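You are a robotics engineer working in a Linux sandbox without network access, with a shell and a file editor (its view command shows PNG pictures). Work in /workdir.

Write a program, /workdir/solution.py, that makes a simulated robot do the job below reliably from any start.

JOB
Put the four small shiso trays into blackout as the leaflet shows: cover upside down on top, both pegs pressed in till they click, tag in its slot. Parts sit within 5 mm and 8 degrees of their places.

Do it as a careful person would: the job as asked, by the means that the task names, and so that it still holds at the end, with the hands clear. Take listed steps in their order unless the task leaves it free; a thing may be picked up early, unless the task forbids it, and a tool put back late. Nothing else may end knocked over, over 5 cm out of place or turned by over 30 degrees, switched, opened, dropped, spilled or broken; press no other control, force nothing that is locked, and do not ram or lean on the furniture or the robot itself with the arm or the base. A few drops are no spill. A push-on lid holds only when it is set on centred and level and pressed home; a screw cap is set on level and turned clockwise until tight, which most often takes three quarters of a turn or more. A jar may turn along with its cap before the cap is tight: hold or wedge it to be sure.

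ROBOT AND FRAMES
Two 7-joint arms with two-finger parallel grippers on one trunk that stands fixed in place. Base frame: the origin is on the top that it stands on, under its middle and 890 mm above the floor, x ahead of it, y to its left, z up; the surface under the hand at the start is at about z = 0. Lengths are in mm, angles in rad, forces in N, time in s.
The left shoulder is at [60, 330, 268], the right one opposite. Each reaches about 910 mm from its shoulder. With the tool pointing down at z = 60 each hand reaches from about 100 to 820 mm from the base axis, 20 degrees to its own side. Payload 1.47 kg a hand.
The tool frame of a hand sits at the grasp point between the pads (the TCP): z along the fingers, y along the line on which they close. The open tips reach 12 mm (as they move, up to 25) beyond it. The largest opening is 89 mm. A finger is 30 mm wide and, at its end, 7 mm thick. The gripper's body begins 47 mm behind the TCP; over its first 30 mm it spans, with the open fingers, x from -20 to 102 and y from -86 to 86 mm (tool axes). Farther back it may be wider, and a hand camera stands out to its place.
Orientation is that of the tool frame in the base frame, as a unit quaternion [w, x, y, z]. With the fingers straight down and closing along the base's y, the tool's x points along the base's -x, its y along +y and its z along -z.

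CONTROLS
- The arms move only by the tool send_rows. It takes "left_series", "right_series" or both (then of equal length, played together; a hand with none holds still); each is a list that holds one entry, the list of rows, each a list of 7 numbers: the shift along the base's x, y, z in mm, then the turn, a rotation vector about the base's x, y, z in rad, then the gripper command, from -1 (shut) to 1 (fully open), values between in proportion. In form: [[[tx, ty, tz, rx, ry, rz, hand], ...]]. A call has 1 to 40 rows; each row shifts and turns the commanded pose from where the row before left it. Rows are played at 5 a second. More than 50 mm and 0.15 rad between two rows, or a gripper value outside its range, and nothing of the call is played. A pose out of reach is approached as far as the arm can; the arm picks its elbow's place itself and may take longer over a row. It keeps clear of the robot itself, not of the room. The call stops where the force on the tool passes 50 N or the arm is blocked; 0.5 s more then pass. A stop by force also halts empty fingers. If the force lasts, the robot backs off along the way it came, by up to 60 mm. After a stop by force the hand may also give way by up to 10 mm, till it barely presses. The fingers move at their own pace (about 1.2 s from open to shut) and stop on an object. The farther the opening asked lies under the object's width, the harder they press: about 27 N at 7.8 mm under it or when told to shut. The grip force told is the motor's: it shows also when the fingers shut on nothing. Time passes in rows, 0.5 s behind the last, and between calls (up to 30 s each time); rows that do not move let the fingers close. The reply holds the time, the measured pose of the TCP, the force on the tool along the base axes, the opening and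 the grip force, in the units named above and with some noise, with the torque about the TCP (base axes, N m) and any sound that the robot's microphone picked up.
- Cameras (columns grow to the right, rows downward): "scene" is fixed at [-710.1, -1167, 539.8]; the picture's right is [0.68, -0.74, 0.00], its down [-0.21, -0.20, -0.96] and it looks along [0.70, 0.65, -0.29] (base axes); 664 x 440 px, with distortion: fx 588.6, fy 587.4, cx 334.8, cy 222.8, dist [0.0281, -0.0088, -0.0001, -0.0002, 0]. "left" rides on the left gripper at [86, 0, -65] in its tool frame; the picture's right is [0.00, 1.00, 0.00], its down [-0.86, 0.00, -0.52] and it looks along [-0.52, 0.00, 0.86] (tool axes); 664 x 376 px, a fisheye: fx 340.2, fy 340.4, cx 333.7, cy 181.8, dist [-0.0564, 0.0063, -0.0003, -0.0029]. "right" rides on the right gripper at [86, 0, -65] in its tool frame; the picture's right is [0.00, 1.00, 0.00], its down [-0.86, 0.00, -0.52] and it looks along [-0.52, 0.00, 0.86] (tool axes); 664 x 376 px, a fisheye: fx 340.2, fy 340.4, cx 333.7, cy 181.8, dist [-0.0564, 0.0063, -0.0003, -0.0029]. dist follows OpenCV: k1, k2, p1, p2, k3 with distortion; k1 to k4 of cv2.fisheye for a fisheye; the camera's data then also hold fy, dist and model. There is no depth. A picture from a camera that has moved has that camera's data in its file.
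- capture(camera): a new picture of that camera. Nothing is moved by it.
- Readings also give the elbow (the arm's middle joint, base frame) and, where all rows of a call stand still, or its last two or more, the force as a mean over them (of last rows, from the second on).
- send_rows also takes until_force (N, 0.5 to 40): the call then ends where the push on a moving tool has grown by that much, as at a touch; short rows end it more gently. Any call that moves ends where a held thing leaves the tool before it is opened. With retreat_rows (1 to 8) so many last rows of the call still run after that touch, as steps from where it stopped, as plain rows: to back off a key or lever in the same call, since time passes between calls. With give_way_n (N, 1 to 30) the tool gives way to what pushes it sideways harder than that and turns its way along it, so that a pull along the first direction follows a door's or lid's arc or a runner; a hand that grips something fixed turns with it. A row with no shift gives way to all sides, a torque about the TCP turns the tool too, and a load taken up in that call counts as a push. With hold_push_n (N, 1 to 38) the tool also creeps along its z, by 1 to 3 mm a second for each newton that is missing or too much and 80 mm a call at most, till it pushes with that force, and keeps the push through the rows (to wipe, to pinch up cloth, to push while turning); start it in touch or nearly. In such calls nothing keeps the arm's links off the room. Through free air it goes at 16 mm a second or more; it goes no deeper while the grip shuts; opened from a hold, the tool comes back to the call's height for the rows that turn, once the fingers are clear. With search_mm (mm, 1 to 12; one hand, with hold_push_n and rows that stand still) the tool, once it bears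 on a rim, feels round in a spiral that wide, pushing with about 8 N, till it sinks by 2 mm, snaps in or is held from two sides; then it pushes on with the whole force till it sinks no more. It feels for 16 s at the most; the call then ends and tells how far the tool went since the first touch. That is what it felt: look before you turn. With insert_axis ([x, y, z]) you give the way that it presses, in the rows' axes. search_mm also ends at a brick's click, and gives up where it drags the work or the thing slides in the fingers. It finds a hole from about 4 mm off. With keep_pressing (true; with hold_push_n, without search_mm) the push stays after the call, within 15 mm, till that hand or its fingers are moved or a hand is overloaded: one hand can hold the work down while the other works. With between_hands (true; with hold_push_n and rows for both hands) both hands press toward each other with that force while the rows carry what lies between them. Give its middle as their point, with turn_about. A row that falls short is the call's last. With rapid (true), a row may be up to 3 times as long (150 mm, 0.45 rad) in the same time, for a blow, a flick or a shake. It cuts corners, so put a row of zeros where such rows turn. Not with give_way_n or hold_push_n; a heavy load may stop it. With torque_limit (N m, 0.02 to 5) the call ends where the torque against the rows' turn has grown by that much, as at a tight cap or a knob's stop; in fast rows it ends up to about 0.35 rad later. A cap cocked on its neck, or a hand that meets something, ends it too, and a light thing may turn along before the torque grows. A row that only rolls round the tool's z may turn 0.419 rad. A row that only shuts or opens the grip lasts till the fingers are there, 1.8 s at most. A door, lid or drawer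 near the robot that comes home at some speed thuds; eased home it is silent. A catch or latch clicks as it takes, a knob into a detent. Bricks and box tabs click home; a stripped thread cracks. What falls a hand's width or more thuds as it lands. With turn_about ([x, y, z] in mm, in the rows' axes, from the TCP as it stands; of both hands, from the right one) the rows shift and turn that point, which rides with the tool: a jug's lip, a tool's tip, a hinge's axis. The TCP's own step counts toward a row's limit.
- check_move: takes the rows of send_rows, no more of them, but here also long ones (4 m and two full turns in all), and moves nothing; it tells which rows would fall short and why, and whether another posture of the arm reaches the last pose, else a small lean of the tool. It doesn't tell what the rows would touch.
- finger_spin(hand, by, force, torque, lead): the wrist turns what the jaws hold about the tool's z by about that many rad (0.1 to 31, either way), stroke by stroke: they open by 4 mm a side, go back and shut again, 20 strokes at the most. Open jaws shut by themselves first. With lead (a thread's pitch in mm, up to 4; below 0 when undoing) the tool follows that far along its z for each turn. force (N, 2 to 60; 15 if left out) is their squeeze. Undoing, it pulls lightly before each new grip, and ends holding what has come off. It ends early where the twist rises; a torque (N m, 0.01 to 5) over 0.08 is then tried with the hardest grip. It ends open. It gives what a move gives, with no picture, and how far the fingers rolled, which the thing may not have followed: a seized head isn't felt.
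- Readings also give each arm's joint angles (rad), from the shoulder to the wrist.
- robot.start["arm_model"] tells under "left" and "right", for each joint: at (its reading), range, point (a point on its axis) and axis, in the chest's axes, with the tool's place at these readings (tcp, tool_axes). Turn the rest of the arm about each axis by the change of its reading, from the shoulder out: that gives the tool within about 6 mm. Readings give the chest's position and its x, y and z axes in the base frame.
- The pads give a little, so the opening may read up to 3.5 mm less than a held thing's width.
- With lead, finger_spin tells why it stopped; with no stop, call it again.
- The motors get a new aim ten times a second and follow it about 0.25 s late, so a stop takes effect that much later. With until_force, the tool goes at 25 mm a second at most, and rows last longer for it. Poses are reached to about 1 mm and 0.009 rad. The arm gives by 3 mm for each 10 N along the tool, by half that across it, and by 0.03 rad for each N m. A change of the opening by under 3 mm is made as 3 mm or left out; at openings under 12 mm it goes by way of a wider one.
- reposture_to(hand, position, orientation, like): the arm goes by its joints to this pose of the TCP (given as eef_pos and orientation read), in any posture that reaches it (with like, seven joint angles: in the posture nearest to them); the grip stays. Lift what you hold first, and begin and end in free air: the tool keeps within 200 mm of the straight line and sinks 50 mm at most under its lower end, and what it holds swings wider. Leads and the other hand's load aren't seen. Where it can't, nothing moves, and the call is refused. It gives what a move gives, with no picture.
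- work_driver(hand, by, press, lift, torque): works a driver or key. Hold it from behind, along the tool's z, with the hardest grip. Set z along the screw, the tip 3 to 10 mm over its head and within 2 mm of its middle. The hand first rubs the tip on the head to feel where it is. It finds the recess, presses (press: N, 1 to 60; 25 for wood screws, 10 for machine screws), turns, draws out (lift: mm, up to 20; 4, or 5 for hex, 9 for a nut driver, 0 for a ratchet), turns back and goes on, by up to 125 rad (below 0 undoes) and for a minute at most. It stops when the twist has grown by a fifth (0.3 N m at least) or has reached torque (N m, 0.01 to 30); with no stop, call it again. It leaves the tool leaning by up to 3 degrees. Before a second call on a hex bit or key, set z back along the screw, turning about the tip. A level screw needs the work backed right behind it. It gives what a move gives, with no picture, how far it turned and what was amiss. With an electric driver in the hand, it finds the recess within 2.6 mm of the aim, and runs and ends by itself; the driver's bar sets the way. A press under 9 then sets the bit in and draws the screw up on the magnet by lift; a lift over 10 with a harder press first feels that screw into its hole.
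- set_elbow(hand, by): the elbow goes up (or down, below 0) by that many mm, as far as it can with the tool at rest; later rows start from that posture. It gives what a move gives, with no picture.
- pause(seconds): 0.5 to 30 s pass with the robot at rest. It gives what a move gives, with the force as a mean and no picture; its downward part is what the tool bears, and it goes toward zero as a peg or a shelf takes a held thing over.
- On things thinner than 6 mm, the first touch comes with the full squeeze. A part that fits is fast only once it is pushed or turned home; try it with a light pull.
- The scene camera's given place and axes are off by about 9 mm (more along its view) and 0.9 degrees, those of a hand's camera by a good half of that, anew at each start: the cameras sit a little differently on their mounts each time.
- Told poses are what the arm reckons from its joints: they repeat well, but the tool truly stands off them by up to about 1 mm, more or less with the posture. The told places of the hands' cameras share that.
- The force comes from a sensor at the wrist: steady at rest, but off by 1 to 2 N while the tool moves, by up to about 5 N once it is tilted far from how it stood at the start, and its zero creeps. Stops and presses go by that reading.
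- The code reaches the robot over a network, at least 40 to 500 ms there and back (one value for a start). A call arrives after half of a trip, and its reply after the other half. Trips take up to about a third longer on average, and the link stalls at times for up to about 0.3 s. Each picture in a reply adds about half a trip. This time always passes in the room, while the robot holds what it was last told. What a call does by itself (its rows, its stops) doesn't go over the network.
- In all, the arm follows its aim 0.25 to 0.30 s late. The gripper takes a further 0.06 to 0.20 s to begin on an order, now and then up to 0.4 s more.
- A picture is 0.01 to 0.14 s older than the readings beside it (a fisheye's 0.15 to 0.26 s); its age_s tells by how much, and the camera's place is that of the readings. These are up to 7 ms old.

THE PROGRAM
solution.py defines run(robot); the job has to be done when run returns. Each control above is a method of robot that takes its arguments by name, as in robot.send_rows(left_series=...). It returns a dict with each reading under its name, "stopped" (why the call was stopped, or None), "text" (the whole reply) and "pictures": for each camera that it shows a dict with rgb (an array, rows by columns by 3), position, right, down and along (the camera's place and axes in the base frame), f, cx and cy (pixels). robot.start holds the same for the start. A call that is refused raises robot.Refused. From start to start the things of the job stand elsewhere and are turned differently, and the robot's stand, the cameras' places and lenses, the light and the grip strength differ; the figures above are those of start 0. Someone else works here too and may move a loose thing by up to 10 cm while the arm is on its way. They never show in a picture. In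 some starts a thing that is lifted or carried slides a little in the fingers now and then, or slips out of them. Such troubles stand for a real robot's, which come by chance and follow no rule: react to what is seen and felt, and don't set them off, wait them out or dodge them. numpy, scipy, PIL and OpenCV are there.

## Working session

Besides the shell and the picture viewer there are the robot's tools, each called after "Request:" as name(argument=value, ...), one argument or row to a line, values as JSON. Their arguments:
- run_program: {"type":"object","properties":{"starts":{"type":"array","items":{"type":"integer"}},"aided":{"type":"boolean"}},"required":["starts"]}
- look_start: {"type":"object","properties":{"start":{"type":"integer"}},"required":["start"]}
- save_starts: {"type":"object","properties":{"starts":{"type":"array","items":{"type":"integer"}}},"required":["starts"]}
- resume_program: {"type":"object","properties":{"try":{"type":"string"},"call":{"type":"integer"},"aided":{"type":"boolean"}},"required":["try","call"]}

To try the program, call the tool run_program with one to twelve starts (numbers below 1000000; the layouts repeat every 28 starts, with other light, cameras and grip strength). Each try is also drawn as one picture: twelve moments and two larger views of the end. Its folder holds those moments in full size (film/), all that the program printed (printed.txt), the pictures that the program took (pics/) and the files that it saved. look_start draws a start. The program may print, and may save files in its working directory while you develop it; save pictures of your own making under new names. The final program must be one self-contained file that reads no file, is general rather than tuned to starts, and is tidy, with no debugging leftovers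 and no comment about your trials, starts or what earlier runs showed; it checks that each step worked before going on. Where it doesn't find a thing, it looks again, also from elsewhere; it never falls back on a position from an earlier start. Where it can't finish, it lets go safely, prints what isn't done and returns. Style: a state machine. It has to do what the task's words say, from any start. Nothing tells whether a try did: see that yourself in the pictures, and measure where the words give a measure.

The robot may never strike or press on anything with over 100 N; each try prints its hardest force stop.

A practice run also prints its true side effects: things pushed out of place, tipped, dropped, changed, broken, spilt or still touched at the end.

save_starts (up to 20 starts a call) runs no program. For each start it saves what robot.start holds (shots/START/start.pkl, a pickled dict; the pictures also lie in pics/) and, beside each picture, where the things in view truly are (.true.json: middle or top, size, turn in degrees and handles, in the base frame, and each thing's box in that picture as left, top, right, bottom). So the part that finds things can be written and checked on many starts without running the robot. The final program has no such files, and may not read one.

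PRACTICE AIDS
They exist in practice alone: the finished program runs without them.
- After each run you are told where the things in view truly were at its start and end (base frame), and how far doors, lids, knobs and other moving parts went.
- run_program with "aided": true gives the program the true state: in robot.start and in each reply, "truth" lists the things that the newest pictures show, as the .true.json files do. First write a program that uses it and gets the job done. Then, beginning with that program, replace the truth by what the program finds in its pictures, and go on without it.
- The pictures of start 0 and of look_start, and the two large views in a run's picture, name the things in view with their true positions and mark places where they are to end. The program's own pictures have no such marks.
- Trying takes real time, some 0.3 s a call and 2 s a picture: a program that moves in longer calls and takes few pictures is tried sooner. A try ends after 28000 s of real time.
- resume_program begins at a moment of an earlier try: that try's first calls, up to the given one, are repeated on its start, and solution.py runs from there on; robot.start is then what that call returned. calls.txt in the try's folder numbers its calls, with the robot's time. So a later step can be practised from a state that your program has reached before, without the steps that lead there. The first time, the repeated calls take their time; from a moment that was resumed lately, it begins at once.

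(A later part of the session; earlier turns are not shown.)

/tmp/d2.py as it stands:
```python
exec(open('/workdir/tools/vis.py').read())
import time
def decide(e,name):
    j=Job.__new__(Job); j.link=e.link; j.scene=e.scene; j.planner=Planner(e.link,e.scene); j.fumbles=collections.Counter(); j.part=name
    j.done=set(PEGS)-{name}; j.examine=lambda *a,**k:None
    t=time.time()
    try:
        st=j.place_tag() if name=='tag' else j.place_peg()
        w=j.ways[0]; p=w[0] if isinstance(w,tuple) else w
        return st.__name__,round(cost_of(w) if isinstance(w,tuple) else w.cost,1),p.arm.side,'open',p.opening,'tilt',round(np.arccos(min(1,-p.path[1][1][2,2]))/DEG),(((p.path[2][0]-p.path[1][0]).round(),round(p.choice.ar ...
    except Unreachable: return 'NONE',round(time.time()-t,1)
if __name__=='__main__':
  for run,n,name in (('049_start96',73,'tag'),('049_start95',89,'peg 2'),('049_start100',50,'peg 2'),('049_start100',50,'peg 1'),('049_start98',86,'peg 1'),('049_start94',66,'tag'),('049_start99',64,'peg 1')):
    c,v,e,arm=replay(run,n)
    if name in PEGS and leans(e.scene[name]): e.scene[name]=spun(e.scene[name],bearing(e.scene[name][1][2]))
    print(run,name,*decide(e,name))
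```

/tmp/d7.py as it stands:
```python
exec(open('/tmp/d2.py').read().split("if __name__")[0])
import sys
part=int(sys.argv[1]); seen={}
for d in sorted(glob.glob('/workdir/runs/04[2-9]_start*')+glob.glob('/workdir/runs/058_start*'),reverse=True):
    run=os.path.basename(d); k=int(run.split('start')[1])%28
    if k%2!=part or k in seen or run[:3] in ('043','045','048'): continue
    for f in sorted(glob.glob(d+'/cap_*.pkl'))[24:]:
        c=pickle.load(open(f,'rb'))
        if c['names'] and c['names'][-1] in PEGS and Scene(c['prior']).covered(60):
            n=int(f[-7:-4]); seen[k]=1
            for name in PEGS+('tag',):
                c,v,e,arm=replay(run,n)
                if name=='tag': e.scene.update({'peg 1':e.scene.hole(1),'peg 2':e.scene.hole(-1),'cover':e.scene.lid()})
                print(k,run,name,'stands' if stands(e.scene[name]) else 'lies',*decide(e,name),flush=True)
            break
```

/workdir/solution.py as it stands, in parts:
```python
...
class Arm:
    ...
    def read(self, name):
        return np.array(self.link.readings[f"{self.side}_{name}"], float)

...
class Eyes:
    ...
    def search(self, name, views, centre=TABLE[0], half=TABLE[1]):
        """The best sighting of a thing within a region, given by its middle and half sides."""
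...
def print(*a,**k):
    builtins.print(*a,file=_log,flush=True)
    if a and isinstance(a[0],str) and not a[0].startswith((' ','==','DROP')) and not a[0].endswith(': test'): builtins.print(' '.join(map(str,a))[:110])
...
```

```bash
cd /workdir; grep -v GLIDE runs/063_start131/log.txt | head -24 | cut -c1-200; (python3 /tmp/d7.py 0 > /tmp/o0.txt 2>&1 &  python3 /tmp/d7.py 1 > /tmp/o1.txt 2>&1; wait); cat /tmp/o0.txt /tmp/o1.txt | cut -c1-200
```

```text
== place_peg peg 1 518.6
   plan left 0.2 tilt 25 args [3.93, 0.0]
   see 1  cover [325.5, 222.1, 48.8] yaw 5 tilt 180 moved 0.4
== shift_part peg 1 526.3
   plan left 2.8 tilt 55 args [[23.23, 0.0, 20.68], 0.0, 1.0]
   see 2  peg 1 [185.5, 332.0, 17.0] yaw -104 tilt 90 moved 0.4
      send_rows left 6 546.6 [188.6, 373.0, 54.0] F [-0.3, -0.1, 0.2] w 25.6 []
      send_rows left 5 551.0 [187.1, 352.2, 39.4] F [-0.1, -0.1, 0.1] w 25.6 []
      send_rows left 10 554.2 [187.6, 363.0, 47.5] F [-0.1, -0.1, 0.0] w 17.6 []
      REFUSED reposture_to left [-0.55 -0.45 -0.45  2.78 -0.89  0.12 -0.81] [-0.92 -0.05 -0.3   2.77 -1.18 -0.45 -0.38] it found no way there; nothing moved
   plan left 0.9 tilt 55 args [[23.23, 0.0, 20.68], 0.0]
      send_rows left 3 569.0 [330.2, 562.2, 39.8] F [-0.3, -0.1, 0.8] w 17.6 ['stopped in row 8 (left hand): TOUCH']
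   see 3  peg 1 [351.8, 557.4, 17.0] yaw -8 tilt 90 moved 5.3
== place_peg peg 1 573.1
   plan right 0.3 tilt 25 args [1.57, 0.0]
   see 4  cover [325.1, 222.1, 48.8] yaw 5 tilt 180 moved 0.4
== peg_to_tray peg 1 587.4
   plan left 1.4 tilt 45 args [[21.21, 0.0, 20.19], 0.0, 0.0]
   see 5  peg 1 [351.5, 557.4, 17.0] yaw -11 tilt 90 moved 0.3
      send_rows left 6 604.9 [331.2, 558.9, 63.5] F [-0.3, -0.2, 0.2] w 25.9 []
      send_rows left 5 606.8 [330.9, 558.0, 38.3] F [0.0, -0.3, 0.4] w 25.9 []
      send_rows left 10 610.0 [331.4, 558.6, 51.0] F [0.0, -0.1, 0.3] w 17.6 []
   plan left 0.6 tilt 45 args [[21.21, 0.0, 20.19], 0.0]
   see 6  tray [336.2, 222.3, 48.0] yaw -180 tilt 0 moved 0.6
16 058_start128 peg 1 stands peg_to_tray 1.4 right open 26.0 tilt 0  5.1
16 058_start128 peg 2 stands peg_to_tray 1.5 right open 26.0 tilt 0  4.1
16 058_start128 tag stands insert_tag 1.1 right open 14.0 tilt 0  0.5
14 058_start126 peg 1 lies shift_part 2.5 right open 44.0 tilt 0  0.5
14 058_start126 peg 2 stands peg_to_tray 1.4 right open 26.0 tilt 0  3.2
14 058_start126 tag stands insert_tag 1.9 right open 14.0 tilt 20  0.4
12 058_start124 peg 1 lies shift_part 2.4 right open 26.0 tilt 0  0.4
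12 058_start124 peg 2 stands peg_to_tray 2.1 left open 26.0 tilt 0  2.8
12 058_start124 tag stands insert_tag 1.8 right open 14.0 tilt 20  0.4
10 058_start122 peg 1 lies shift_part 2.3 right open 26.0 tilt 0  0.6
10 058_start122 peg 2 lies shift_part 3.9 right open 26.0 tilt 0  1.3
10 058_start122 tag stands insert_tag 2.1 right open 14.0 tilt 20  0.5
8 058_start120 peg 1 lies shift_part 2.1 right open 44.0 tilt 0  0.3
8 058_start120 peg 2 lies shift_part 1.9 right open 44.0 tilt 0  0.3
8 058_start120 tag stands insert_tag 2.2 left open 14.0 tilt 0  0.4
6 058_start118 peg 1 lies shift_part 1.4 right open 26.0 tilt 0  0.7
6 058_start118 peg 2 stands peg_to_tray 2.5 left open 26.0 tilt 0  2.2
6 058_start118 tag stands insert_tag 2.4 right open 14.0 tilt 35  0.2
0 047_start84 peg 1 lies shift_part 2.5 right open 26.0 tilt 0  0.3
0 047_start84 peg 2 lies shift_part 2.2 right open 44.0 tilt 0  0.3
0 047_start84 tag stands insert_tag 2.0 right open 14.0 tilt 0  0.4
26 047_start82 peg 1 lies peg_to_tray 2.4 left open 26.0 tilt 45  0.2
26 047_start82 peg 2 lies shift_part 2.7 right open 45.102701152329146 tilt 0  1.6
26 047_start82 tag stands insert_tag 1.5 right open 14.0 tilt 0  0.7
22 046_start78 peg 1 lies shift_part 2.8 right open 26.0 tilt 0  0.3
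22 046_start78 peg 2 lies peg_to_tray 2.1 left open 26.0 tilt 45  0.5
22 046_start78 tag stands insert_tag 2.0 left open 14.0 tilt 0  0.7
20 046_start76 peg 1 lies shift_part 2.9 right open 26.0 tilt 0  0.7
20 046_start76 peg 2 stands peg_to_tray 1.2 right open 26.0 tilt 0  4.3
20 046_start76 tag stands insert_tag 2.4 right open 14.0 tilt 35  0.4
18 046_start74 peg 1 lies shift_part 2.2 right open 26.0 tilt 0  2.0
18 046_start74 peg 2 stands peg_to_tray 2.2 left open 26.0 tilt 0  4.2
18 046_start74 tag stands insert_tag 2.4 right open 14.0 tilt 35  0.5
4 044_start60 peg 1 lies shift_part 1.8 right open 26.0 tilt 2  9.0
4 044_start60 peg 2 stands peg_to_tray 1.6 right open 26.0 tilt 0  4.6
4 044_start60 tag stands insert_tag 2.3 right open 14.0 tilt 35  0.4
2 044_start58 peg 1 lies shift_part 2.2 right open 44.0 tilt 0  0.7
2 044_start58 peg 2 stands peg_to_tray 1.5 right open 26.0 tilt 0  4.9
2 044_start58 tag stands insert_tag 2.1 right open 14.0 tilt 20  0.6
24 042_start52 peg 1 lies shift_part 2.4 right open 26.0 tilt 0  0.6
24 042_start52 peg 2 lies peg_to_tray 1.6 right open 26.0 tilt 45  0.8
24 042_start52 tag stands insert_tag 2.1 left open 14.0 tilt 0  0.8
17 058_start129 peg 1 lies peg_to_rack 4.8 left open 26.0 tilt 45  15.9
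17 058_start129 peg 2 lies shift_part 4.2 left open 38.03475393678622 tilt 12  17.4
17 058_start129 tag stands insert_tag 1.9 left open 14.0 tilt 0  0.3
15 058_start127 peg 1 lies peg_to_tray 2.5 right open 26.0 tilt 45  0.7
15 058_start127 peg 2 stands peg_to_tray 1.5 right open 26.0 tilt 0  4.8
15 058_start127 tag stands insert_tag 2.0 right open 14.0 tilt 20  0.8
13 058_start125 peg 1 lies shift_part 2.2 right open 26.0 tilt 0  3.9
13 058_start125 peg 2 stands peg_to_tray 2.0 left open 26.0 tilt 0  4.5
13 058_start125 tag stands insert_tag 1.9 right open 14.0 tilt 0  0.7
11 058_start123 peg 1 stands peg_to_tray 1.5 right open 26.0 tilt 0  5.0
11 058_start123 peg 2 stands peg_to_tray 1.5 right open 26.0 tilt 0  5.0
11 058_start123 tag stands insert_tag 2.1 right open 14.0 tilt 20  0.8
9 058_start121 peg 1 lies shift_part 3.1 right open 44.0 tilt 0  2.4
9 058_start121 peg 2 stands peg_to_tray 1.5 right open 26.0 tilt 0  5.1
9 058_start121 tag stands insert_tag 2.1 right open 14.0 tilt 20  0.7
7 058_start119 peg 1 lies shift_part 2.9 right open 26.0 tilt 0  0.8
7 058_start119 peg 2 stands peg_to_tray 3.1 left open 26.0 tilt 22  2.1
7 058_start119 tag stands insert_tag 2.1 left open 14.0 tilt 20  0.2
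3 047_start87 peg 1 stands peg_to_tray 1.4 right open 26.0 tilt 0  5.1
3 047_start87 peg 2 stands peg_to_tray 1.4 right open 26.0 tilt 0  4.7
3 047_start87 tag stands insert_tag 2.2 left open 14.0 tilt 0  0.7
1 047_start85 peg 1 lies shift_part 2.0 right open 44.0 tilt 0  0.6
1 047_start85 peg 2 lies shift_part 2.8 right open 45.102701152329146 tilt 0  1.7
1 047_start85 tag stands insert_tag 2.1 left open 14.0 tilt 0  0.8
25 047_start81 peg 1 stands peg_to_tray 2.2 left open 26.0 tilt 22  2.7
25 047_start81 peg 2 stands peg_to_tray 1.7 left open 26.0 tilt 22  2.8
25 047_start81 tag stands insert_tag 2.1 left open 14.0 tilt 0  0.3
23 046_start79 peg 1 lies shift_part 2.5 right open 44.0 tilt 0  0.8
23 046_start79 peg 2 lies peg_to_tray 2.5 right open 26.0 tilt 45  0.6
23 046_start79 tag stands insert_tag 3.3 right open 14.0 tilt 50  0.4
21 046_start77 peg 1 lies shift_part 3.6 right open 45.102701152329146 tilt 0  2.1
21 046_start77 peg 2 lies peg_to_tray 2.8 right open 26.0 tilt 45  0.4
21 046_start77 tag stands insert_tag 2.6 right open 14.0 tilt 20  0.8
19 046_start75 peg 1 lies peg_to_tray 1.7 left open 26.0 tilt 45  0.2
19 046_start75 peg 2 stands peg_to_tray 2.5 left open 26.0 tilt 22  2.7
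19 046_start75 tag stands insert_tag 2.3 left open 14.0 tilt 0  0.3
5 044_start61 peg 1 lies shift_part 1.6 right open 44.0 tilt 0  1.0
5 044_start61 peg 2 stands peg_to_tray 2.1 right open 26.0 tilt 0  4.7
5 044_start61 tag stands insert_tag 1.2 right open 14.0 tilt 0  0.9
27 042_start55 peg 1 lies shift_part 2.8 right open 44.0 tilt 0  0.7
27 042_start55 peg 2 lies shift_part 2.4 right open 44.0 tilt 0  0.6
27 042_start55 tag stands insert_tag 2.1 right open 14.0 tilt 0  0.8
```

```bash
cd /workdir && cat src/d_shapes.py | cut -c1-220
```

```text
# ---------------------------------------------------------------- how the things look

# Hue and its spread in degrees, and the saturation from which a pixel counts in full.
HUES = {"green": (97, 22, 0.5), "orange": (29, 11, 0.5), "yellow": (46, 11, 0.5), "blue": (225, 18, 0.5), "purple": (290, 20, 0.33),
        "pink": (335, 16, 0.5), "moss": (115, 18, 0.3)}


def ramp(value, zero, one):
    return np.clip((value - zero) / (one - zero), 0, 1)


def likeness(colour, rgb):
    """How much pixels (rows, columns, 3; from 0 to 1) look like a colour."""
    hue, saturation, value = cv2.split(cv2.cvtColor(rgb, cv2.COLOR_RGB2HSV))
    if colour in HUES:
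        middle, width, vivid = HUES[colour]
        return ramp(np.abs(wrap(hue - middle, 360)), 1.8 * width, width) * ramp(saturation, 0.4 * vivid, vivid) * ramp(value, 0.06, 0.14)
    light = rgb @ np.float32([0.3, 0.5, 0.2])
    if colour == "black":
        return -1.2 * np.log(light + 0.12) - 1.5 * likeness("green", rgb)
    if colour == "grey":
        return -2.5 * np.log(light + 0.04) * ramp(saturation, 0.5, 0.3)
    return ramp(np.log(light + 0.04), -1.3, -0.3) * ramp(saturation, 0.5, 0.3) * 1.5


class Solid:
    """A convex piece of a thing. Its outline is sought in its colour; one without a colour only hides others.

    A piece that `stands_out` shows also in front of the thing's other pieces; `opening` is the half side of a square hole in its top."""

    def __init__(self, colour, *corners, stands_out=False, opening=0):
        corners = np.vstack(corners)
        hull = ConvexHull(corners)
        face, k = np.nonzero(hull.neighbors > np.arange(len(hull.neighbors))[:, None])
        self.colour, self.stands_out, self.opening, self.middle = colour, stands_out, opening, corners.mean(0)
        self.radius = np.linalg.norm(corners - self.middle, axis=1).max()
        self.planes = np.unique(hull.equations.round(6), axis=0)
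        self.sides = hull.equations[[face, hull.neighbors[face, k]]]
        self.ends = corners[[hull.simplices[face, (k + 1) % 3], hull.simplices[face, (k + 2) % 3]]]

    def outline(self, eye, spacing):
        """Points on the outline as seen from `eye`, so many rad apart, and the outward normals there."""
        facing = self.sides @ np.r_[eye, 1] > 0
        a, b = self.ends[:, facing[0] != facing[1]]
        across = np.cross(unit(a - eye), unit(b - eye))
        lengths = np.linalg.norm(across, axis=1)
        total = np.r_[0, np.cumsum(lengths)]
        at = np.arange(spacing / 2, total[-1], max(spacing, total[-1] / 200))
        k = np.searchsorted(total, at) - 1
        points, normals = a[k] + (b - a)[k] * ((at - total[k]) / lengths[k])[:, None], across[k] / lengths[k, None]
        return points, normals * np.sign(((points - self.middle) * normals).sum(1, keepdims=True))

    def depths(self, eye, rays):
        """How far unit rays from `eye` go till they meet the piece."""
        depths, offset = np.full(len(rays), np.inf), self.middle - eye
        near = np.flatnonzero(np.maximum(rays @ offset, 0) ** 2 >= offset @ offset - self.radius ** 2)
        if len(near):
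            rate = rays[near] @ self.planes[:, :3].T
            at = -(self.planes @ np.r_[eye, 1]) / np.where(rate == 0, 1e-12, rate)
            first, last = np.where(rate < 0, at, -np.inf).max(1), np.where(rate < 0, np.inf, at).min(1)
            solid = np.abs(eye[:2] + rays[near, :2] * first[:, None]).max(1) >= self.opening if self.opening else True
            depths[near] = np.where((first < last) & (first > 0) & solid, first, np.inf)
        return depths


def ring(half, radius, z, centre=(0, 0), steps=4):
    """Corners of a level rectangle with these half sides, rounded in so many steps."""
    return np.array([heading((quarter + k / steps) * 90 * DEG) * radius + [*centre + vec(*signs) * (np.array(half) - radius), z]
                     for quarter, signs in enumerate([(1, 1), (-1, 1), (-1, -1), (1, -1)]) for k in range(steps + 1)])


def disc(radius, z, centre=(0, 0)):
    return ring(radius, radius, z, centre, 5)


def block(xs, ys, zs):
    return np.array(list(itertools.product(xs, ys, zs)), float)


def shell(colour, tub, opening):
    """The watering tray or the cover: skirt, tub and two ears."""
    return [Solid(colour, ring(119.4, 24.5, 0, steps=3), ring(119.6, 24.7, -12.3, steps=3), opening=opening),
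            Solid(tub, ring(108.5, 13, -12.3, steps=3), ring(103, 11, -38.5, steps=3)),
            *[Solid(colour, disc(12.75, 0.6, (0, end * HOLE)), disc(12.75, -5.2, (0, end * HOLE)), block((-11, 11), [end * 119], (0.6, -5.2)))
              for end in (1, -1)]]


def pot(colour):
    """A small tray: rim, tub, knob and seedlings."""
    return [Solid(colour, ring(53.1, 21.6, 29.8, steps=3), ring(53.5, 22, 26.9, steps=3)), Solid(None, ring(46, 14, 26.9), ring(43, 14, 0)),
            Solid(colour, disc(9, 63), disc(6, 30), stands_out=True), Solid(None, ring(40, 10, 30), ring(38, 10, 42))]


@functools.lru_cache
def lettering(step):
    """The print on either face of the tag's plate, without the plate's rim, in pixels of `step` mm."""
    face = np.ones((240, 420), np.float32)
    words = [("S", 24, 96), ("H", 108, 181), ("I", 195, 213), ("S", 228, 300), ("O", 305, 394), ("DARK", 27, 180), ("2", 197, 228), ("DAYS", 244, 392)]
    for k, (word, left, right) in enumerate(words):
        top, bottom = (17, 104) if k < 5 else (165, 207)
        ink = cv2.putText(np.zeros((120, 400), np.uint8), word, (10, 100), cv2.FONT_HERSHEY_SIMPLEX, 3, 255, 13)
        x, y, width, height = cv2.boundingRect(ink)
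        face[top:bottom, left:right] -= cv2.resize(ink[y:y + height, x:x + width], (right - left, bottom - top)) / 255
    return cv2.resize(face, None, fx=0.1 / step, fy=0.1 / step, interpolation=cv2.INTER_AREA)


GRAIN = np.random.default_rng(0).normal(0, 0.008, (128, 128)).astype(np.float32)
SHAPES = {
    "tray": shell("green", None, 110) + [Solid("green", block((124, 137), (-9.7, 9.7), (1.2, -26.5))), Solid("green", block((119, 125), (-9.7, 9.7), (1.2, -10)))],
    "cover": shell("black", "black", 0),
    **{colour: pot(colour) for colour in SEATS},
    **dict.fromkeys(PEGS, [Solid("yellow", disc(9.25, -0.2), disc(7.8, 9)), Solid("yellow", disc(7.8, 9), disc(9.25, 16.2), disc(8.45, 18.4)),
                           Solid("yellow", disc(3.7, 0), disc(3.7, -12.7), disc(1.5, -17.65))]),
    "tag": [Solid("white", block((-1.5, 1.5), (-23, 23), (22, 50))), Solid(None, block((-1.5, 1.5), (-5, 5), (0, 22)))],
    "board": [Solid("white", ring((160.3, 460.3), 14, 0), ring((160.3, 460.3), 14, -1)),
              Solid("grey", block((-150, -126.4), (235, 335), (0, 20.5)), stands_out=True),
              Solid("grey", block((-145.3, -131.3), (389.7, 410.5), (0, 26.3)), stands_out=True)],
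    "leaflet": [Solid("white", block((0, 1), (-211, 211), (0, 304)) @ LEAFLET_LEAN.T)],
    "bottle": [Solid("moss", [(x, y, z) for x, z in ((-33.6, 208), (-33.6, 228.3), (37, 225), (48, 190)) for y in (-11.4, 11.4)])]}
```

```bash
cd /workdir && sed -n 1,260p src/e_eyes.py
```

```text
# ---------------------------------------------------------------- seeing

Edges = collections.namedtuple("Edges", "points steps offsets strengths")

LOOKALIKES = {"peg": (*SEATS, *PEGS, "leaflet"), "bottle": ("tray", "leaflet"), "leaflet": ("board",),
              "board": ("tray", "cover", *SEATS)}


class View:
    """A picture of a hand's camera; `mounts` holds for each hand how its camera sits off the place told."""

    def __init__(self, picture, arm, mounts):
        self.picture, self.side, self.mounts, self.f = picture, arm.side, mounts, picture["f"]
        self.rgb = picture["rgb"].astype(np.float32) / 255
        self.paleness = self.rgb.mean(2)
        self.told = arm.pose[0] + arm.pose[1] @ CAMERA_PLACE, np.column_stack([picture[axis] for axis in ("right", "down", "along")])
        self.clear = self.mask_robot(arm)

    @property
    def pose(self):
        return compose(self.told, self.mounts[self.side])

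    def project(self, points):
        (eye, axes), lens = self.pose, self.picture
        x, y, z = np.moveaxis((points - eye) @ axes, -1, 0)
        aside = np.hypot(x, y) + 1e-9
        angle = np.minimum(np.arctan2(aside, z), 1.3)
        bent = angle * np.polyval([*lens["dist"][3::-1], 1], angle * angle) / aside
        return np.stack([lens["f"] * x * bent + lens["cx"], lens["fy"] * y * bent + lens["cy"]], -1).astype(np.float32)

    def behind(self, point, z):
        """The point at height z that shows where the given one does."""
        eye = self.pose[0]
        return eye + (point - eye) * (z - eye[2]) / (point - eye)[2]

    def sample(self, image, points):
        """Values of an image at points (rows, columns, 3) of the room."""
        return cv2.remap(image, self.project(points), None, cv2.INTER_LINEAR)

    def blot(self, mask, spheres):
        eye, axes = self.pose
        local = (spheres[:, :3] - eye) @ axes
        for centre, radius, pixel in zip(local, spheres[:, 3], self.project(spheres[:, :3])):
            distance = np.linalg.norm(centre)
            if distance > 1.5 * radius and centre[2] > 0.3 * distance:
                cv2.circle(mask, pixel.round().astype(int).tolist(), int(self.f * np.arcsin(radius / distance)), 0, -1)

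    def mask_robot(self, arm):
        """1 where the picture shows neither the robot nor the dark rim of the lens."""
        mask = np.zeros(self.rgb.shape[:2], np.float32)
        cv2.circle(mask, (int(self.picture["cx"]), int(self.picture["cy"])), int(self.f * 0.99), 1, -1)
        mask[[0, -1]] = mask[:, [0, -1]] = 0
        self.blot(mask, np.column_stack(arm.other.body(shape=hand_spheres(arm.other.opening))))
        self.blot(mask, np.column_stack(arm.body())[:10])
        gap, tip, (position, axes) = arm.opening / 2, tip_length(arm.opening), arm.pose
        for s in (1, -1):
            for finger in (block((-15.5, 15.5), (s * (gap - 0.5), s * (gap + 8)), (tip + 0.5, tip - 12)),
                           block((-15.5, 15.5), (s * (gap - 0.5), s * (gap + 14)), (tip - 10, tip - 42)),
                           block((-14, 14), (s * (gap + 2), s * (gap + 22)), (tip - 38, tip - 62))):
                cv2.fillConvexPoly(mask, cv2.convexHull(self.project(finger @ axes.T + position).round().astype(np.int32)), 0)
        return mask

    def unexplained(self, scene, name):
        """The clear part of the picture, less what shows things that could be taken for the named one."""
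        mask = self.clear.copy()
        for other in LOOKALIKES.get(kind(name), ("leaflet",)):
            if other in scene:
                points = np.vstack([solid.outline((self.pose[0] - scene[other][0]) @ scene[other][1], 0.03)[0] for solid in SHAPES[other]])
                points = points @ scene[other][1].T + scene[other][0]
                points = points[(points - self.pose[0]) @ self.pose[1][:, 2] > 0]
                if len(points):
                    cv2.fillConvexPoly(mask, cv2.convexHull(self.project(points).round().astype(np.int32)), 0)
        return mask

    def sharpness(self, points):
        """The weight of this view for points: 1 at 400 mm, more from nearer by."""
        return 400 ** 2 / ((points - self.pose[0]) ** 2).sum(-1)

    def depths(self, scene, names, points):
        """How far the rays toward points go till they meet one of the named things."""
        eye = self.pose[0]
        rays, depths = unit(points - eye), np.full(len(points), np.inf)
        for name in names:
            position, axes = scene[name]
            for solid in SHAPES.get(name, ()):
                depths = np.minimum(depths, solid.depths((eye - position) @ axes, rays @ axes))
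        return depths

    def shows(self, scene, name, point):
        """Whether a point of a thing is in view, hidden neither by the robot nor by other things."""
        depth = self.depths(scene, scene.keys() - {name}, point[None])[0]
        return self.sample(self.clear, point[None, None]).item() > 0.99 and depth > np.linalg.norm(point - self.pose[0]) - 3

    def outline(self, scene, name):
        """The outline of a thing as far as it should show: points, their steps of one pixel outward, and the piece of each."""
        eye, (position, axes) = self.pose[0], scene[name]
        found = [(*solid.outline((eye - position) @ axes, 2.5 / self.f), k) for k, solid in enumerate(SHAPES[name]) if solid.colour]
        points, normals = (np.vstack([part[j] for part in found]) @ axes.T for j in (0, 1))
        points, pieces = points + position, np.concatenate([np.full(len(part[0]), part[2]) for part in found])
        distances = np.linalg.norm(points - eye, axis=1)
        steps = normals * distances[:, None] / self.f
        shows = self.sample(self.clear, points[:, None] + steps[:, None] * vec(-3, 3)[:, None]).min(1) > 0.99
        others = [other for other in scene if other != name]
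        for offset in (-1.5, 2):
            shows[shows] = self.depths(scene, others, (points + steps * offset)[shows]) > distances[shows] - 1.5
        limits = np.where(np.array([solid.stands_out for solid in SHAPES[name]])[pieces], distances - 1.5, np.inf)
        for k, solid in enumerate(SHAPES[name]):
            shows &= (pieces == k) | (solid.depths((eye - position) @ axes, unit(points + steps * 2 - eye) @ axes) >= limits)
        return points[shows], steps[shows], pieces[shows]

    def edges(self, scene, name, reach):
        """For each point of the outline, the best fitting edge within `reach` pixels: how far out it lies and how clear it is."""
        points, steps, pieces = self.outline(scene, name)
        offsets, strengths = np.zeros((2, len(points)))
        along = np.arange(-reach - 4, reach + 4.1, 0.5)
        for k in np.unique(pieces):
            rows = np.flatnonzero(pieces == k)
            profile = self.sample(self.rgb, points[rows, None] + steps[rows, None] * along[:, None])
            inside = cv2.blur(likeness(SHAPES[name][k].colour, profile), (5, 1))
            fall = np.minimum(inside[:, 5:-11] - inside[:, 11:-5], 1)
            contrast = np.linalg.norm(profile[:, 7:-9] - profile[:, 9:-7], axis=2)
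            fitness = fall * contrast / (contrast + 0.1) * (1 - 0.4 * (along[8:-8] / reach) ** 2)
            best = fitness.argmax(1)
            window = profile[np.arange(len(rows))[:, None], best[:, None] + np.arange(3, 14)]
            swing = window[:, 1:3].mean(1) - window[:, 8:10].mean(1)
            slope = np.maximum(np.einsum("nkc,nc->nk", window[:, :-2] - window[:, 2:], swing), 0) ** 2
            offsets[rows] = along[best + 8] + slope @ np.arange(-2, 2.1, 0.5) / (slope.sum(1) + 1e-12)
            strengths[rows] = ramp(fall[np.arange(len(rows)), best], 0.12, 0.45)
        return Edges(points, steps, offsets, strengths)


def nudged(pose, twist):
    return pose[0] + twist[:3], turn(twist[3:]) @ pose[1]


def twist_to(pose, goal):
    return np.r_[goal[0] - pose[0], rotvec(goal[1] @ pose[1].T)]


def stiffness(shifts, turns, axes=np.eye(3)):
    """How firmly a pose is known, from its spread along (mm) and about (degrees) the axes."""
    return np.kron(np.diag([1, 0]), axes / np.square(shifts) @ axes.T) + np.kron(np.diag([0, 1]), axes / np.square(vec(*turns) * DEG) @ axes.T)


MOUNT_STIFFNESS, STEADY = stiffness((4, 4, 8), (0.5, 0.5, 0.5)), stiffness((1.5, 1.5, 3), (10, 10, 10))
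# In pixels: the noise of an edge's place, and how much larger or smaller the light makes a whole outline look.
EDGE_NOISE, SWELL = 1.2, 0.35


def adjust(scene, views, beliefs, reaches, calibrate=False):
    """Moves things till their outlines fit the edges in the views. `beliefs` gives a pose and its stiffness for each of them.

    With `calibrate`, the cameras' mounts are fitted too."""
    mounts = views[0].mounts if calibrate else {}
    poses, beliefs = collections.ChainMap(scene, mounts), beliefs | dict.fromkeys(mounts, (level([0, 0, 0], 0), MOUNT_STIFFNESS))
    columns = {name: slice(7 * k, 7 * k + 6) for k, name in enumerate(beliefs)}
    firmness = block_diag(*(block_diag(firm, SWELL ** -2) for _, firm in beliefs.values()))
    for reach in reaches:
        rates, offsets, strengths = [], [], []
        for view, name in itertools.product(views, [name for name in beliefs if name in scene]):
            edges, (eye, _), told = view.edges(scene, name, reach), view.pose, view.told[1]
            normals = edges.steps / (edges.steps ** 2).sum(1, keepdims=True)
            rate = np.zeros((len(normals), len(firmness)))
            rate[:, columns[name]] = np.hstack([normals, np.cross(edges.points - scene[name][0], normals)])
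            rate[:, columns[name].stop] = 1
            if calibrate:
                rate[:, columns[view.side]] = -np.hstack([normals @ told, np.cross(edges.points - eye, normals) @ told])
            rates.append(rate), offsets.append(edges.offsets), strengths.append(edges.strengths)
        rates, offsets, strengths = np.vstack(rates), np.concatenate(offsets), np.concatenate(strengths)
        pull = firmness @ np.concatenate([np.r_[twist_to(poses[name], pose), 0] for name, (pose, _) in beliefs.items()])
        twists = np.zeros(len(pull))
        for scale in np.geomspace(reach, 0.5 + reach / 12, 5):
            weighted = rates.T * strengths / (1 + ((offsets - rates @ twists) / scale) ** 2) ** 2 / EDGE_NOISE ** 2
            twists = np.linalg.solve(weighted @ rates + firmness, weighted @ offsets + pull)
        for name in beliefs:
            (mounts if name in mounts else scene)[name] = nudged(poses[name], twists[columns[name]])


def support(scene, views, name):
    """How many points of a thing's outline lie on an edge, and how many should."""
    edges = [view.edges(scene, name, 2) for view in views]
    return sum(e.strengths @ np.exp(-(e.offsets / 1.4) ** 2) for e in edges), sum(len(e.offsets) for e in edges)


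def plan_outline(name, pose, spacing):
    """Points on a thing's outline as seen from above, and the bearings of the outward normals there."""
    eye, colour, found = (Z * 5000 - pose[0]) @ pose[1], SHAPES[name][0].colour, []
    for solid in SHAPES[name]:
        if solid.colour == colour:
            points, normals = solid.outline(eye, spacing / 5000)
            rays = unit(points + normals * spacing / 3 - eye)
            free = np.all([np.isinf(other.depths(eye, rays)) for other in SHAPES[name] if other.colour == colour], 0)
            found.append(np.column_stack([points @ pose[1].T + pose[0], bearing(pose[1] @ normals.T)])[free])
    return np.vstack(found)


def slopes(views, images, grid):
    """How a colour falls off on a level grid, toward each of 16 bearings; images hold its likeness and a mask."""
    total, weights = 0, 0.05
    for view, image in zip(views, images):
        flat, mask = cv2.split(view.sample(image, grid))
        weight = (cv2.erode(mask, None) > 0.9) * view.sharpness(grid).astype(np.float32)
        slope = np.array([cv2.Sobel(flat, -1, 0, 1), cv2.Sobel(flat, -1, 1, 0)]) / -4
        total, weights = total + slope * weight * 1.5 / (np.hypot(*slope) + 0.5), weights + weight
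    return np.tensordot(np.float32([heading(k * np.pi / 8)[:2] for k in range(16)]), total / weights, 1)


def peaks(scene, views, name, stance, centre, half, count):
    """Poses, turned from a stance about the vertical, at which the views show a thing's colour within its outline."""
    step, period = SEARCH[kind(name)]
    points = plan_outline(name, stance, 2 * step)
    size = np.linalg.norm(points[:, :2], axis=1).max()
    pad = int(size / step) + 2
    xs, ys = (np.arange(-(h // step) - pad, h // step + pad + 1) * step + c for c, h in zip(centre, half))
    images = [cv2.blur(np.dstack([likeness(SHAPES[name][0].colour, view.rgb), view.unexplained(scene, name)]), (3, 3)) for view in views]
    heights = np.round(points[:, 2] / (4 * step))
    maps = {z: slopes(views, images, np.stack(np.meshgrid(xs, ys, [points[heights == z, 2].mean()], indexing="ij"), -1)[:, :, 0])
            for z in np.unique(heights)}
    yaws = np.linspace(0, period, int(period * size / step / 1.5) + 1, endpoint=False)
    votes = np.zeros((len(yaws), len(xs) - 2 * pad, len(ys) - 2 * pad), np.float32)
    for vote, yaw in zip(votes, yaws):
        cells = np.round(points[:, :3] @ turn(Z * yaw).T / step).astype(int) + pad
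        for (i, j, _), z, k in zip(cells, heights, np.round((points[:, 3] + yaw) / np.pi * 8).astype(int) % 16):
            vote += maps[z][k, i:i + vote.shape[0], j:j + vote.shape[1]]
    best, found = votes.max(0) / len(points), []
    while len(found) < count and best.max() > 0.08:
        i, j = np.unravel_index(best.argmax(), best.shape)
        found.append(compose(level([xs[i + pad], ys[j + pad], 0], yaws[votes[:, i, j].argmax()]), stance))
        best[max(i - 5, 0):i + 6, max(j - 5, 0):j + 6] = 0
    return found


def dark_room(views, obstacles, low, counts):
    """For the cells of a grid from `low` up: how surely each is dark in all views, without being within a known thing."""
    cells = low + CELL * np.moveaxis(np.indices(counts), 0, -1)
    sums = 0
    for view in views:
        dark = ramp(np.log(cv2.morphologyEx(view.rgb.max(2), cv2.MORPH_OPEN, np.ones((7, 7))) + 0.12), -0.7, -1.3)
        sums += view.sample(np.dstack([dark, np.ones_like(dark)]) * view.clear[..., None], cells.reshape(len(cells), -1, 3))
    free = np.all([box.distance(cells) > 0 for box in obstacles], 0)
    return np.pad(((sums[..., 0] / (sums[..., 1] + 0.6)).reshape(counts) ** 3 * free)[1:-1, 1:-1, 1:-1], 1)


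def dark_slabs(scene, views, centre, half, count):
    """Poses of any tilt in which the cover fills dark room and has lighter room round its rim; found by random climbs."""
    low, rng = vec(*centre - half - 150, -CELL), np.random.default_rng(len(views))
    room = dark_room(views, scene.obstacles("unseen") + ROBOT_STAND, low, (*((half + 150) * 2 // CELL).astype(int), 28))
    inside = np.vstack([ring(110, 20, 14), ring(97, 10, -14), block(range(-80, 81, 40), range(-110, 111, 55), [0])])
    outside = np.vstack([ring(135, 25, 14), block((-135, 135), (-60, 0, 60), [14]), block((-60, 60), (-135, 135), [14])])

    def darkness(points):
        cells = ((positions[:, None] - low + points @ rotations.as_matrix().transpose(0, 2, 1)) / CELL).round().astype(int)
        return room.ravel()[np.ravel_multi_index(cells.T, room.shape, mode="clip")].mean(0)

    odds = room.ravel().astype(float) ** 2 + 1e-9
    positions = low + CELL * np.column_stack(np.unravel_index(rng.choice(room.size, 20000, p=odds / odds.sum()), room.shape))
    rotations = Rotation.random(len(positions), rng)
    best = np.argsort(darkness(outside) / 2 - darkness(inside))[:60]
```

```bash
cd /workdir && sed -n 261,510p src/e_eyes.py
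```

```text
    for spread in np.geomspace(25, 3, 10):
        kin, strays = np.repeat(best, 80), rng.normal(0, spread, (2, 60 * 80, 3))
        strays[:, ::80] = 0
        positions, rotations = positions[kin] + strays[0], Rotation.from_rotvec(strays[1] / 120) * rotations[kin]
        scores = darkness(inside) - darkness(outside) / 2
        best = sorted(np.arange(0, len(kin), 80) + scores.reshape(60, 80).argmax(1), key=lambda k: -scores[k])
    found = []
    for pose in zip(positions[best], rotations[best].as_matrix()):
        if all(np.linalg.norm(pose[0] - other[0]) > 20 or np.abs(pose[1].T @ other[1]).max(0).min() < 0.97 for other in found):
            found.append(pose)
    return [compose(pose, level(Z * TRAY_DEPTH / 2, 0)) for pose in found[:count]]


def find_print(view, pose, half, step):
    """Seeks the tag's print `half` mm around a pose, in the plane of the face that is turned to the camera.

    Gives how well the lines and their letters match, over how many pixels, and the pose. Some grain keeps blank areas from matching."""
    position, axes = pose if (view.pose[0] - pose[0]) @ pose[1][:, 0] > 0 else spun(pose, np.pi)
    middle, pad = position + axes @ PLATE_MIDDLE, int(half / step)
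    strides = view.project(middle + axes.T[1:]) - view.project(middle)
    blur = np.clip(0.7 / np.linalg.norm(strides, axis=1), 0.55, 4) / step
    model = cv2.GaussianBlur(lettering(step), None, blur[0], sigmaY=blur[1])
    downs, rights = ((np.arange(-pad, n + pad) - (n - 1) / 2) * step for n in model.shape)
    flat = view.sample(view.paleness, middle - downs[:, None, None] * axes[:, 2] + rights[:, None] * axes[:, 1]) + GRAIN[:len(downs), :len(rights)]
    letters = [image - cv2.blur(image, (int(9 / step), 1)) for image in (flat, model)]
    scores = (cv2.matchTemplate(flat, model, cv2.TM_CCOEFF_NORMED) + cv2.matchTemplate(*letters, cv2.TM_CCOEFF_NORMED)) / 2
    _, score, _, (right, down) = cv2.minMaxLoc(scores)
    area = abs(np.linalg.det(strides)) * model.size * step ** 2
    return score * area / (area + 40), area, shifted(pose, axes @ vec(0, right - pad, pad - down) * step)


def ink_spots(view, mask, centre, half, count):
    """Points a little over the top behind which a view shows fine dark marks on white."""
    paper = cv2.morphologyEx(view.rgb, cv2.MORPH_CLOSE, np.ones((7, 7)))
    ink = np.minimum(1 - view.rgb[..., 1] / (paper[..., 1] + 0.01), 0.3) * likeness("white", paper) * cv2.erode(mask, None, iterations=4)
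    grid = np.stack(np.meshgrid(*(np.arange(c - h, c + h, 4) for c, h in zip(centre, half)), [40.0], indexing="ij"), -1)[:, :, 0]
    density, found = view.sample(cv2.GaussianBlur(ink, None, 6), grid), []
    while len(found) < count and density.max() > 0.02:
        found.append(grid[np.unravel_index(density.argmax(), density.shape)])
        density[np.linalg.norm(grid - found[-1], axis=2) < 30] = 0
    return found


# For each kind: the grid step of a search, and the turn after which the outline is about the same.
SEARCH = {"board": (6, np.pi), "leaflet": (10, 2 * np.pi), "bottle": (5, 2 * np.pi), "tray": (6, np.pi / 2), "cover": (6, np.pi / 2),
          "pot": (4, np.pi / 2), "peg": (2.5, 2 * np.pi)}
# The ways in which a kind may lie or stand, the usual one first.
STANCES = {"board": [level([0, 0, 8], 0)], "leaflet": [level([0, 0, 0], 0)], "bottle": [level([0, 0, 0], 0)], "tray": [level([0, 0, 48], 0)],
           "cover": [level([0, 0, 48], 0), (Z * 8, TURNED_OVER[1]), (Z * 48, TURNED_OVER[1])], "pot": [level([0, 0, 8], 0), level([0, 0, 45], 0)],
           "peg": [(Z * 17, LYING), level([0, 0, 29], 0), (Z * 26, TURNED_OVER[1]), level([0, 0, 58], 0), (Z * 97, LYING), (Z * 106, TURNED_OVER[1])],
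           "tag": [LYING, *(turn(X * angle * DEG) for angle in (0, 90, -90, 180))]}
TABLE, CELL = (vec(330, 0), vec(330, 850)), 12
WIDE, NARROW = (12, 7, 4, 2.5, 2), (4, 2.5, 2)
SLIDES = [vec(x, 0, z) for x, z in ((0, 0), (6, 0), (-6, 0), (0, 6), (0, -6))]
# The least merit of a sighting that is believed, for each kind, and of one that needs no second thought.
FAIR, GOOD = {"board": 0.35, "leaflet": 0.4, "bottle": 0.4, "tray": 0.45, "cover": 0.3, "pot": 0.45, "peg": 0.5, "tag": 0.55}, 0.7
Sighting = collections.namedtuple("Sighting", "pose hits count")


def merit(sighting):
    return sighting.hits / (sighting.count + 8)


def worth(sighting):
    return sighting.hits * merit(sighting)


class Eyes:
    """Finds the things in the pictures of the hands' cameras and keeps the scene up to date."""

    def __init__(self, link, scene):
        self.link, self.scene = link, scene
        self.mounts = dict.fromkeys(SIDES, level([0, 0, 0], 0))

    def picture(self, arm):
        self.link.rest()
        return View(self.link.robot.capture(camera=arm.side)["pictures"][arm.side], arm, self.mounts)

    def fit(self, name, views, pose, firmness, reaches):
        trial = Scene(self.scene, **{name: pose})
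        adjust(trial, views, {name: (pose, firmness)}, reaches)
        return Sighting(trial[name], *support(trial, views, name))

    def flat(self, name, pose):
        """The stiffness of a thing that lies flat."""
        if kind(name) in SMALL:
            return stiffness((1, 1, 4), (1, 1, 1)) if stands(pose) and pose[0][2] > 45 else stiffness((8, 8, 0.05), (0.15, 0.15, 24))
        return stiffness((8, 8, 0.02), (0.02, 0.02, 4))

    def sight(self, name, views, pose, reaches=WIDE):
        """Fits a thing near a pose: as lying flat or, if that fits much better, as tilted."""
        if name == "tag":
            return self.sight_tag(views, pose)
        rest = self.scene.resting(name, pose)
        flat = self.fit(name, views, rest, self.flat(name, rest), reaches)
        if merit(flat) > 0.8 or kind(name) not in ("pot", "cover", "peg"):
            return flat
        lean = 15 if kind(name) == "peg" else 5
        tilted = self.fit(name, views, pose if apart(pose, rest) > 3 else flat.pose, stiffness((8, 8, 5), (lean,) * 3), reaches)
        if name in PEGS and leans(tilted.pose):
            tilted = tilted._replace(pose=spun(tilted.pose, bearing(tilted.pose[1][2])))
        return tilted if merit(tilted) > 1.1 * merit(flat) + 0.02 else flat

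    def sight_tag(self, views, pose):
        """Fits the tag's print near a pose, in the views that show its face."""
        views = [view for view in views if view.shows(self.scene, "tag", plate(pose)) and find_print(view, pose, 0, 1)[1] > 150]
        if not views:
            return Sighting(pose, 0, 0)
        view = max(views, key=lambda view: find_print(view, pose, 12, 1)[0])
        rest = self.on_ray(view, find_print(view, pose, 12, 1)[2])

        def moved(twist):
            axes = turn(twist[3:] / 25) @ rest[1]
            return tag_at(plate(rest) + twist[:3], axes)

        def cost(twist):
            matches = [find_print(view, moved(twist), 0, 0.5)[0] for view in views]
            return 0.01 * np.log1p(twist[2:5] @ twist[2:5]) - np.sum(np.maximum(matches, 0) ** 2)

        best = moved(minimize(cost, np.zeros(6), method="Nelder-Mead", options={"initial_simplex": np.eye(7, 6) * 1.5, "xatol": 0.1}).x)
        return Sighting(best, 100 * max(find_print(view, best, 0, 0.5)[0] for view in views), 92)

    def on_ray(self, view, pose):
        """The resting pose in which the tag shows at the same place in a view."""
        for _ in range(2):
            rest = self.scene.resting("tag", pose)
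            pose = tag_at(view.behind(plate(pose), plate(rest)[2]), rest[1])
        return pose

    def search_tag(self, views, centre, half):
        """Sightings of the tag in its holder, in its slot and in each stance wherever there is ink."""
        matches = []
        for view in views:
            spots = ink_spots(view, view.unexplained(self.scene, "tag"), centre, half, 5)
            for spot, z, stance, yaw in itertools.product(spots, (25, 110), STANCES["tag"], np.arange(0, 360, 12) * DEG):
                axes = turn(Z * yaw) @ stance
                if axes[:, 0] @ unit(view.pose[0] - spot) > 0.2:
                    matches.append(find_print(view, self.on_ray(view, tag_at(view.behind(spot, z), axes)), 10, 1))
        poses = [pose for _, _, pose in sorted(matches, key=lambda match: -match[0])[:4]]
        return [self.sight_tag(views, pose) for pose in (self.scene.holder(), self.scene.slot(), *poses)]

    def search_tilted(self, scene, views, centre, half):
        """Sightings of the cover wherever it leans, with either side up and its ears either way."""
        loose, over = stiffness((20, 20, 20), (12, 12, 12)), (Z * -TRAY_DEPTH, TURNED_OVER[1])
        firsts = [self.fit("cover", views, pose, loose, (24, 16, 10, 6, 4)) for pose in dark_slabs(scene, views, vec(*centre), vec(*half), 8)]
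        return [self.fit("cover", views, spun(pose, quarter), loose, (16, *WIDE)) for first in sorted(firsts, key=worth)[-2:]
                for pose in (first.pose, compose(first.pose, over)) for quarter in (0, 90 * DEG)]

    def search(self, name, views, centre=TABLE[0], half=TABLE[1]):
        """The best sighting of a thing within a region, given by its middle and half sides."""
        others = Scene({other: pose for other, pose in self.scene.items() if other != name})
        found = [Sighting(None, 0, 0)]
        if not views:
            return found[0]
        if name == "tag":
            return max(found + self.search_tag(views, centre, half), key=merit)
        if name in self.scene:
            found.append(self.sight(name, views, self.scene[name]))
        for stance in STANCES[kind(name)]:
            for pose in peaks(others, views, name, stance, centre, half, 4 if kind(name) in ("peg", "board", "bottle") else 2):
                rest = others.resting(name, pose)
                first = self.fit(name, views, rest, self.flat(name, rest), WIDE[:3])
                turns = np.arange(0, 2 * np.pi - 0.1, SEARCH[kind(name)][1]) if kind(name) != "pot" and merit(first) > 0.25 else [0]
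                found += [self.sight(name, views, (first.pose[0], turn(Z * angle) @ first.pose[1]), WIDE[1:]) for angle in turns]
            twins = [pose[0] for other, pose in others.items() if kind(other) == kind(name) == "peg"]
            found = [seen for seen in found if not seen.pose or all(np.linalg.norm(seen.pose[0] - twin) > 14 for twin in twins)]
            if merit(max(found, key=worth)) > GOOD + 0.05:
                break
        if name == "cover" and len(views) > 2 and merit(max(found, key=worth)) < GOOD:
            found += [self.sight(name, views, max(self.search_tilted(others, views, centre, half), key=worth).pose, NARROW)]
        return max(found, key=worth)

    def accept(self, name, sighting):
        """Enters a sighting in the scene if it is believable, and tells whether it is."""
        if merit(sighting) < FAIR[kind(name)]:
            return False
        self.scene[name] = sighting.pose
        return True

    def follow(self, name, view):
        """Measures a thing anew if it is in view; tells whether it has kept track.

        It takes clear signs to give up the place at which the thing was last seen."""
        pose, seen = self.scene[name], self.glance(name, view)
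        if seen.count < 15:
            return True
        rivals = (lambda: self.sight(name, [view], pose), lambda: self.search(name, [view], pose[0][:2], (130, 130)))
        for rival in rivals if name in PARTS else ():
            if merit(seen) < GOOD:
                other = rival()
                if worth(other) > 1.3 * worth(seen) + 5 and merit(other) > FAIR[kind(name)]:
                    leap = name in ("tray", "cover") and np.linalg.norm(other.pose[0] - pose[0]) > 25
                    seen = seen if leap and other.hits < 100 else other
        quarters = np.round(bearing(pose[1][:, 0] @ seen.pose[1]) / (90 * DEG))
        if quarters and name in ("tray", "cover"):
            seen = self.sight(name, [view], spun(seen.pose, quarters * 90 * DEG), NARROW)
        return self.accept(name, seen) or merit(seen) > FAIR[kind(name)] / 2

    def glance(self, name, view):
        """The best sighting of a thing very near its last place; from above, the tag shows its edge against a block that it stands in."""
        pose = self.scene[name]
        if name != "tag":
            return self.fit(name, [view], pose, self.flat(name, pose) + STEADY, NARROW)
        if place := self.scene.socket(pose):
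            edge = self.fit(name, [view], place, stiffness((1, 0.3, 0.3), (0.3, 1, 1), place[1]), NARROW)
            return Sighting(place, min(edge.hits, 15) * 5, 92 if edge.count > 12 else 0)
        return self.sight_tag([view], pose)

    def follow_held(self, name, view, axes):
        """Measures how a part lies between fingers with these axes."""
        if name != "tag":
            fits = [self.fit(name, [view], shifted(self.scene[name], axes @ slide), stiffness((2, 0.7, 2), (1.5, 6, 1.5), axes), WIDE) for slide in SLIDES]
            seen = max(fits, key=lambda seen: merit(seen) + 0.1 * (seen is fits[0]))
            if merit(seen) > FAIR[kind(name)] / 2:
                self.scene[name] = seen.pose

    def review(self, arm, names, held):
        """Takes a picture, measures the held part and the named things and checks the other parts; returns those that it misses."""
        view = self.picture(arm)
        if held:
            self.follow_held(held, view, arm.pose[1])
        missed = {name for name in names if not self.follow(name, view)}
        others = {name: self.glance(name, view) for name in self.scene if name in PARTS and name not in (*names, held, "tag")}
        return missed | {name for name, seen in others.items() if seen.count > 60 and merit(seen) < 0.15}

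    def discover(self, names, views):
        """Seeks things all over the top; returns those that it does not find."""
        for name in names:
            if not self.accept(name, self.search(name, views)):
                self.scene.pop(name, None)
        return [name for name in names if name not in self.scene]

    def calibrate(self, views):
        """Fits the cameras' mounts together with the large things that are known."""
        beliefs = {}
        for name in ("board", "tray", "cover", *SEATS):
            if name in self.scene:
                pose, rest = self.scene[name], self.scene.resting(name, self.scene[name])
                beliefs[name] = (rest, self.flat(name, rest)) if apart(pose, rest) < 2.5 else (pose, stiffness((8, 8, 3), (3, 3, 8)))
        adjust(self.scene, views, beliefs, WIDE, calibrate=True)

    def survey(self, views):
        """Finds the large things, first roughly, which tells how the cameras sit; returns those that it does not find."""
        for name in ("tray", *SEATS, "board"):
            if pose := self.search(name, views).pose:
                self.scene[name] = pose
        self.calibrate(views)
        return self.discover(("tray", "cover", "board", *SEATS, "leaflet", "bottle"), views)
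```

```bash
cd /workdir && cat src/[a-y]_*.py > solution.py && python3 - <<'EOF'
import ast,re,collections
s=open('solution.py').read(); t=ast.parse(s)
words=collections.Counter(re.findall(r'[A-Za-z_]\w*',s))
names=set()
for n in ast.walk(t):
    if isinstance(n,(ast.FunctionDef,ast.ClassDef)): names.add(n.name)
    if isinstance(n,ast.Name) and isinstance(n.ctx,ast.Store): names.add(n.id)
    if isinstance(n,ast.arg): names.add(n.arg)
    if isinstance(n,ast.Attribute) and isinstance(n.ctx,ast.Store): names.add(n.attr)
    if isinstance(n,ast.alias): names.add(n.asname or n.name)
print('used once:',[n for n in names if words[n]<2])
# unused locals / args
for f in ast.walk(t):
    if isinstance(f,ast.FunctionDef):
        st={n.id for n in ast.walk(f) if isinstance(n,ast.Name) and isinstance(n.ctx,ast.Store)}|{a.arg for a in f.args.args}
        ld={n.id for n in ast.walk(f) if isinstance(n,ast.Name) and isinstance(n.ctx,ast.Load)}
        u=st-ld-{'_','self'}
        if u: print(f.name,u)
print('long lines',[(i+1,len(l)) for i,l in enumerate(s.split('\n')) if len(l)>150])
print(len(s.split('\n')), [l for l in s.split('\n') if re.search(r'open\(|pickle|truth|import os|time\.',l)])
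EOF
grep -n "#" solution.py | grep -v -- "------" | cut -c1-170
```

```text
used once: []
push {'goal'}
long lines [(920, 151), (931, 163), (1413, 155), (1559, 152), (1568, 161), (1651, 152), (1691, 155)]
2336 []
539:# Watering tray ("tray") and cover: origin in the middle of the rim plane, z out of the open side,
540:# ears along y; the tray's slot lies toward +x. Small tray ("pot"): origin under its middle.
541:# Peg: origin under the head, z toward the head's top. Tag: origin at the stem's end, x across the plate.
702:# Tops that things lie on: whose it is, its middle, its half sides and the kinds that it bears.
825:# Hue and its spread in degrees, and the saturation from which a pixel counts in full.
1089:# In pixels: the noise of an edge's place, and how much larger or smaller the light makes a whole outline look.
1245:# For each kind: the grid step of a search, and the turn after which the outline is about the same.
1248:# The ways in which a kind may lie or stand, the usual one first.
1256:# The least merit of a sighting that is believed, for each kind, and of one that needs no second thought.
1453:# The choice of each option is a function that gives its path for the scene as last seen.
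1455:# By how much the fingers open wider than what they are to grip.
1460:# Pinched by an ear, the cover turns in the fingers under its weight; friction holds it between two angles.
1462:# Pinched deep by upright fingers, it sags by this much and locks.
1467:# A peg that is let go with its point raised by this much comes to lie.
1865:# An ear of the cover that lies further than this off the tray's may be out of view of the hand that brings the peg.
1869:# How high over the top the finger tips go that push a small part.
1872:# Views of the left hand, mirrored for the right one: x, y, azimuth of the camera.
1883:        self.done = set()   # the steps that were checked and found done
1884:        self.lost = set()   # things that are not where the scene has them
1885:        self.set_in = {}    # the pegs that wait to be pressed, with the end of the tray at which each stands
1886:        self.part = None    # the part that is being worked on
1887:        self.plan = None    # the plan within whose path a hand is
1888:        self.ways = []      # the ways that were chosen for the next state
1889:        self.grasp = None   # the tool's pose in the frame of the held part
1890:        self.trail = []     # poses and postures that lead back to where the held part was taken
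```

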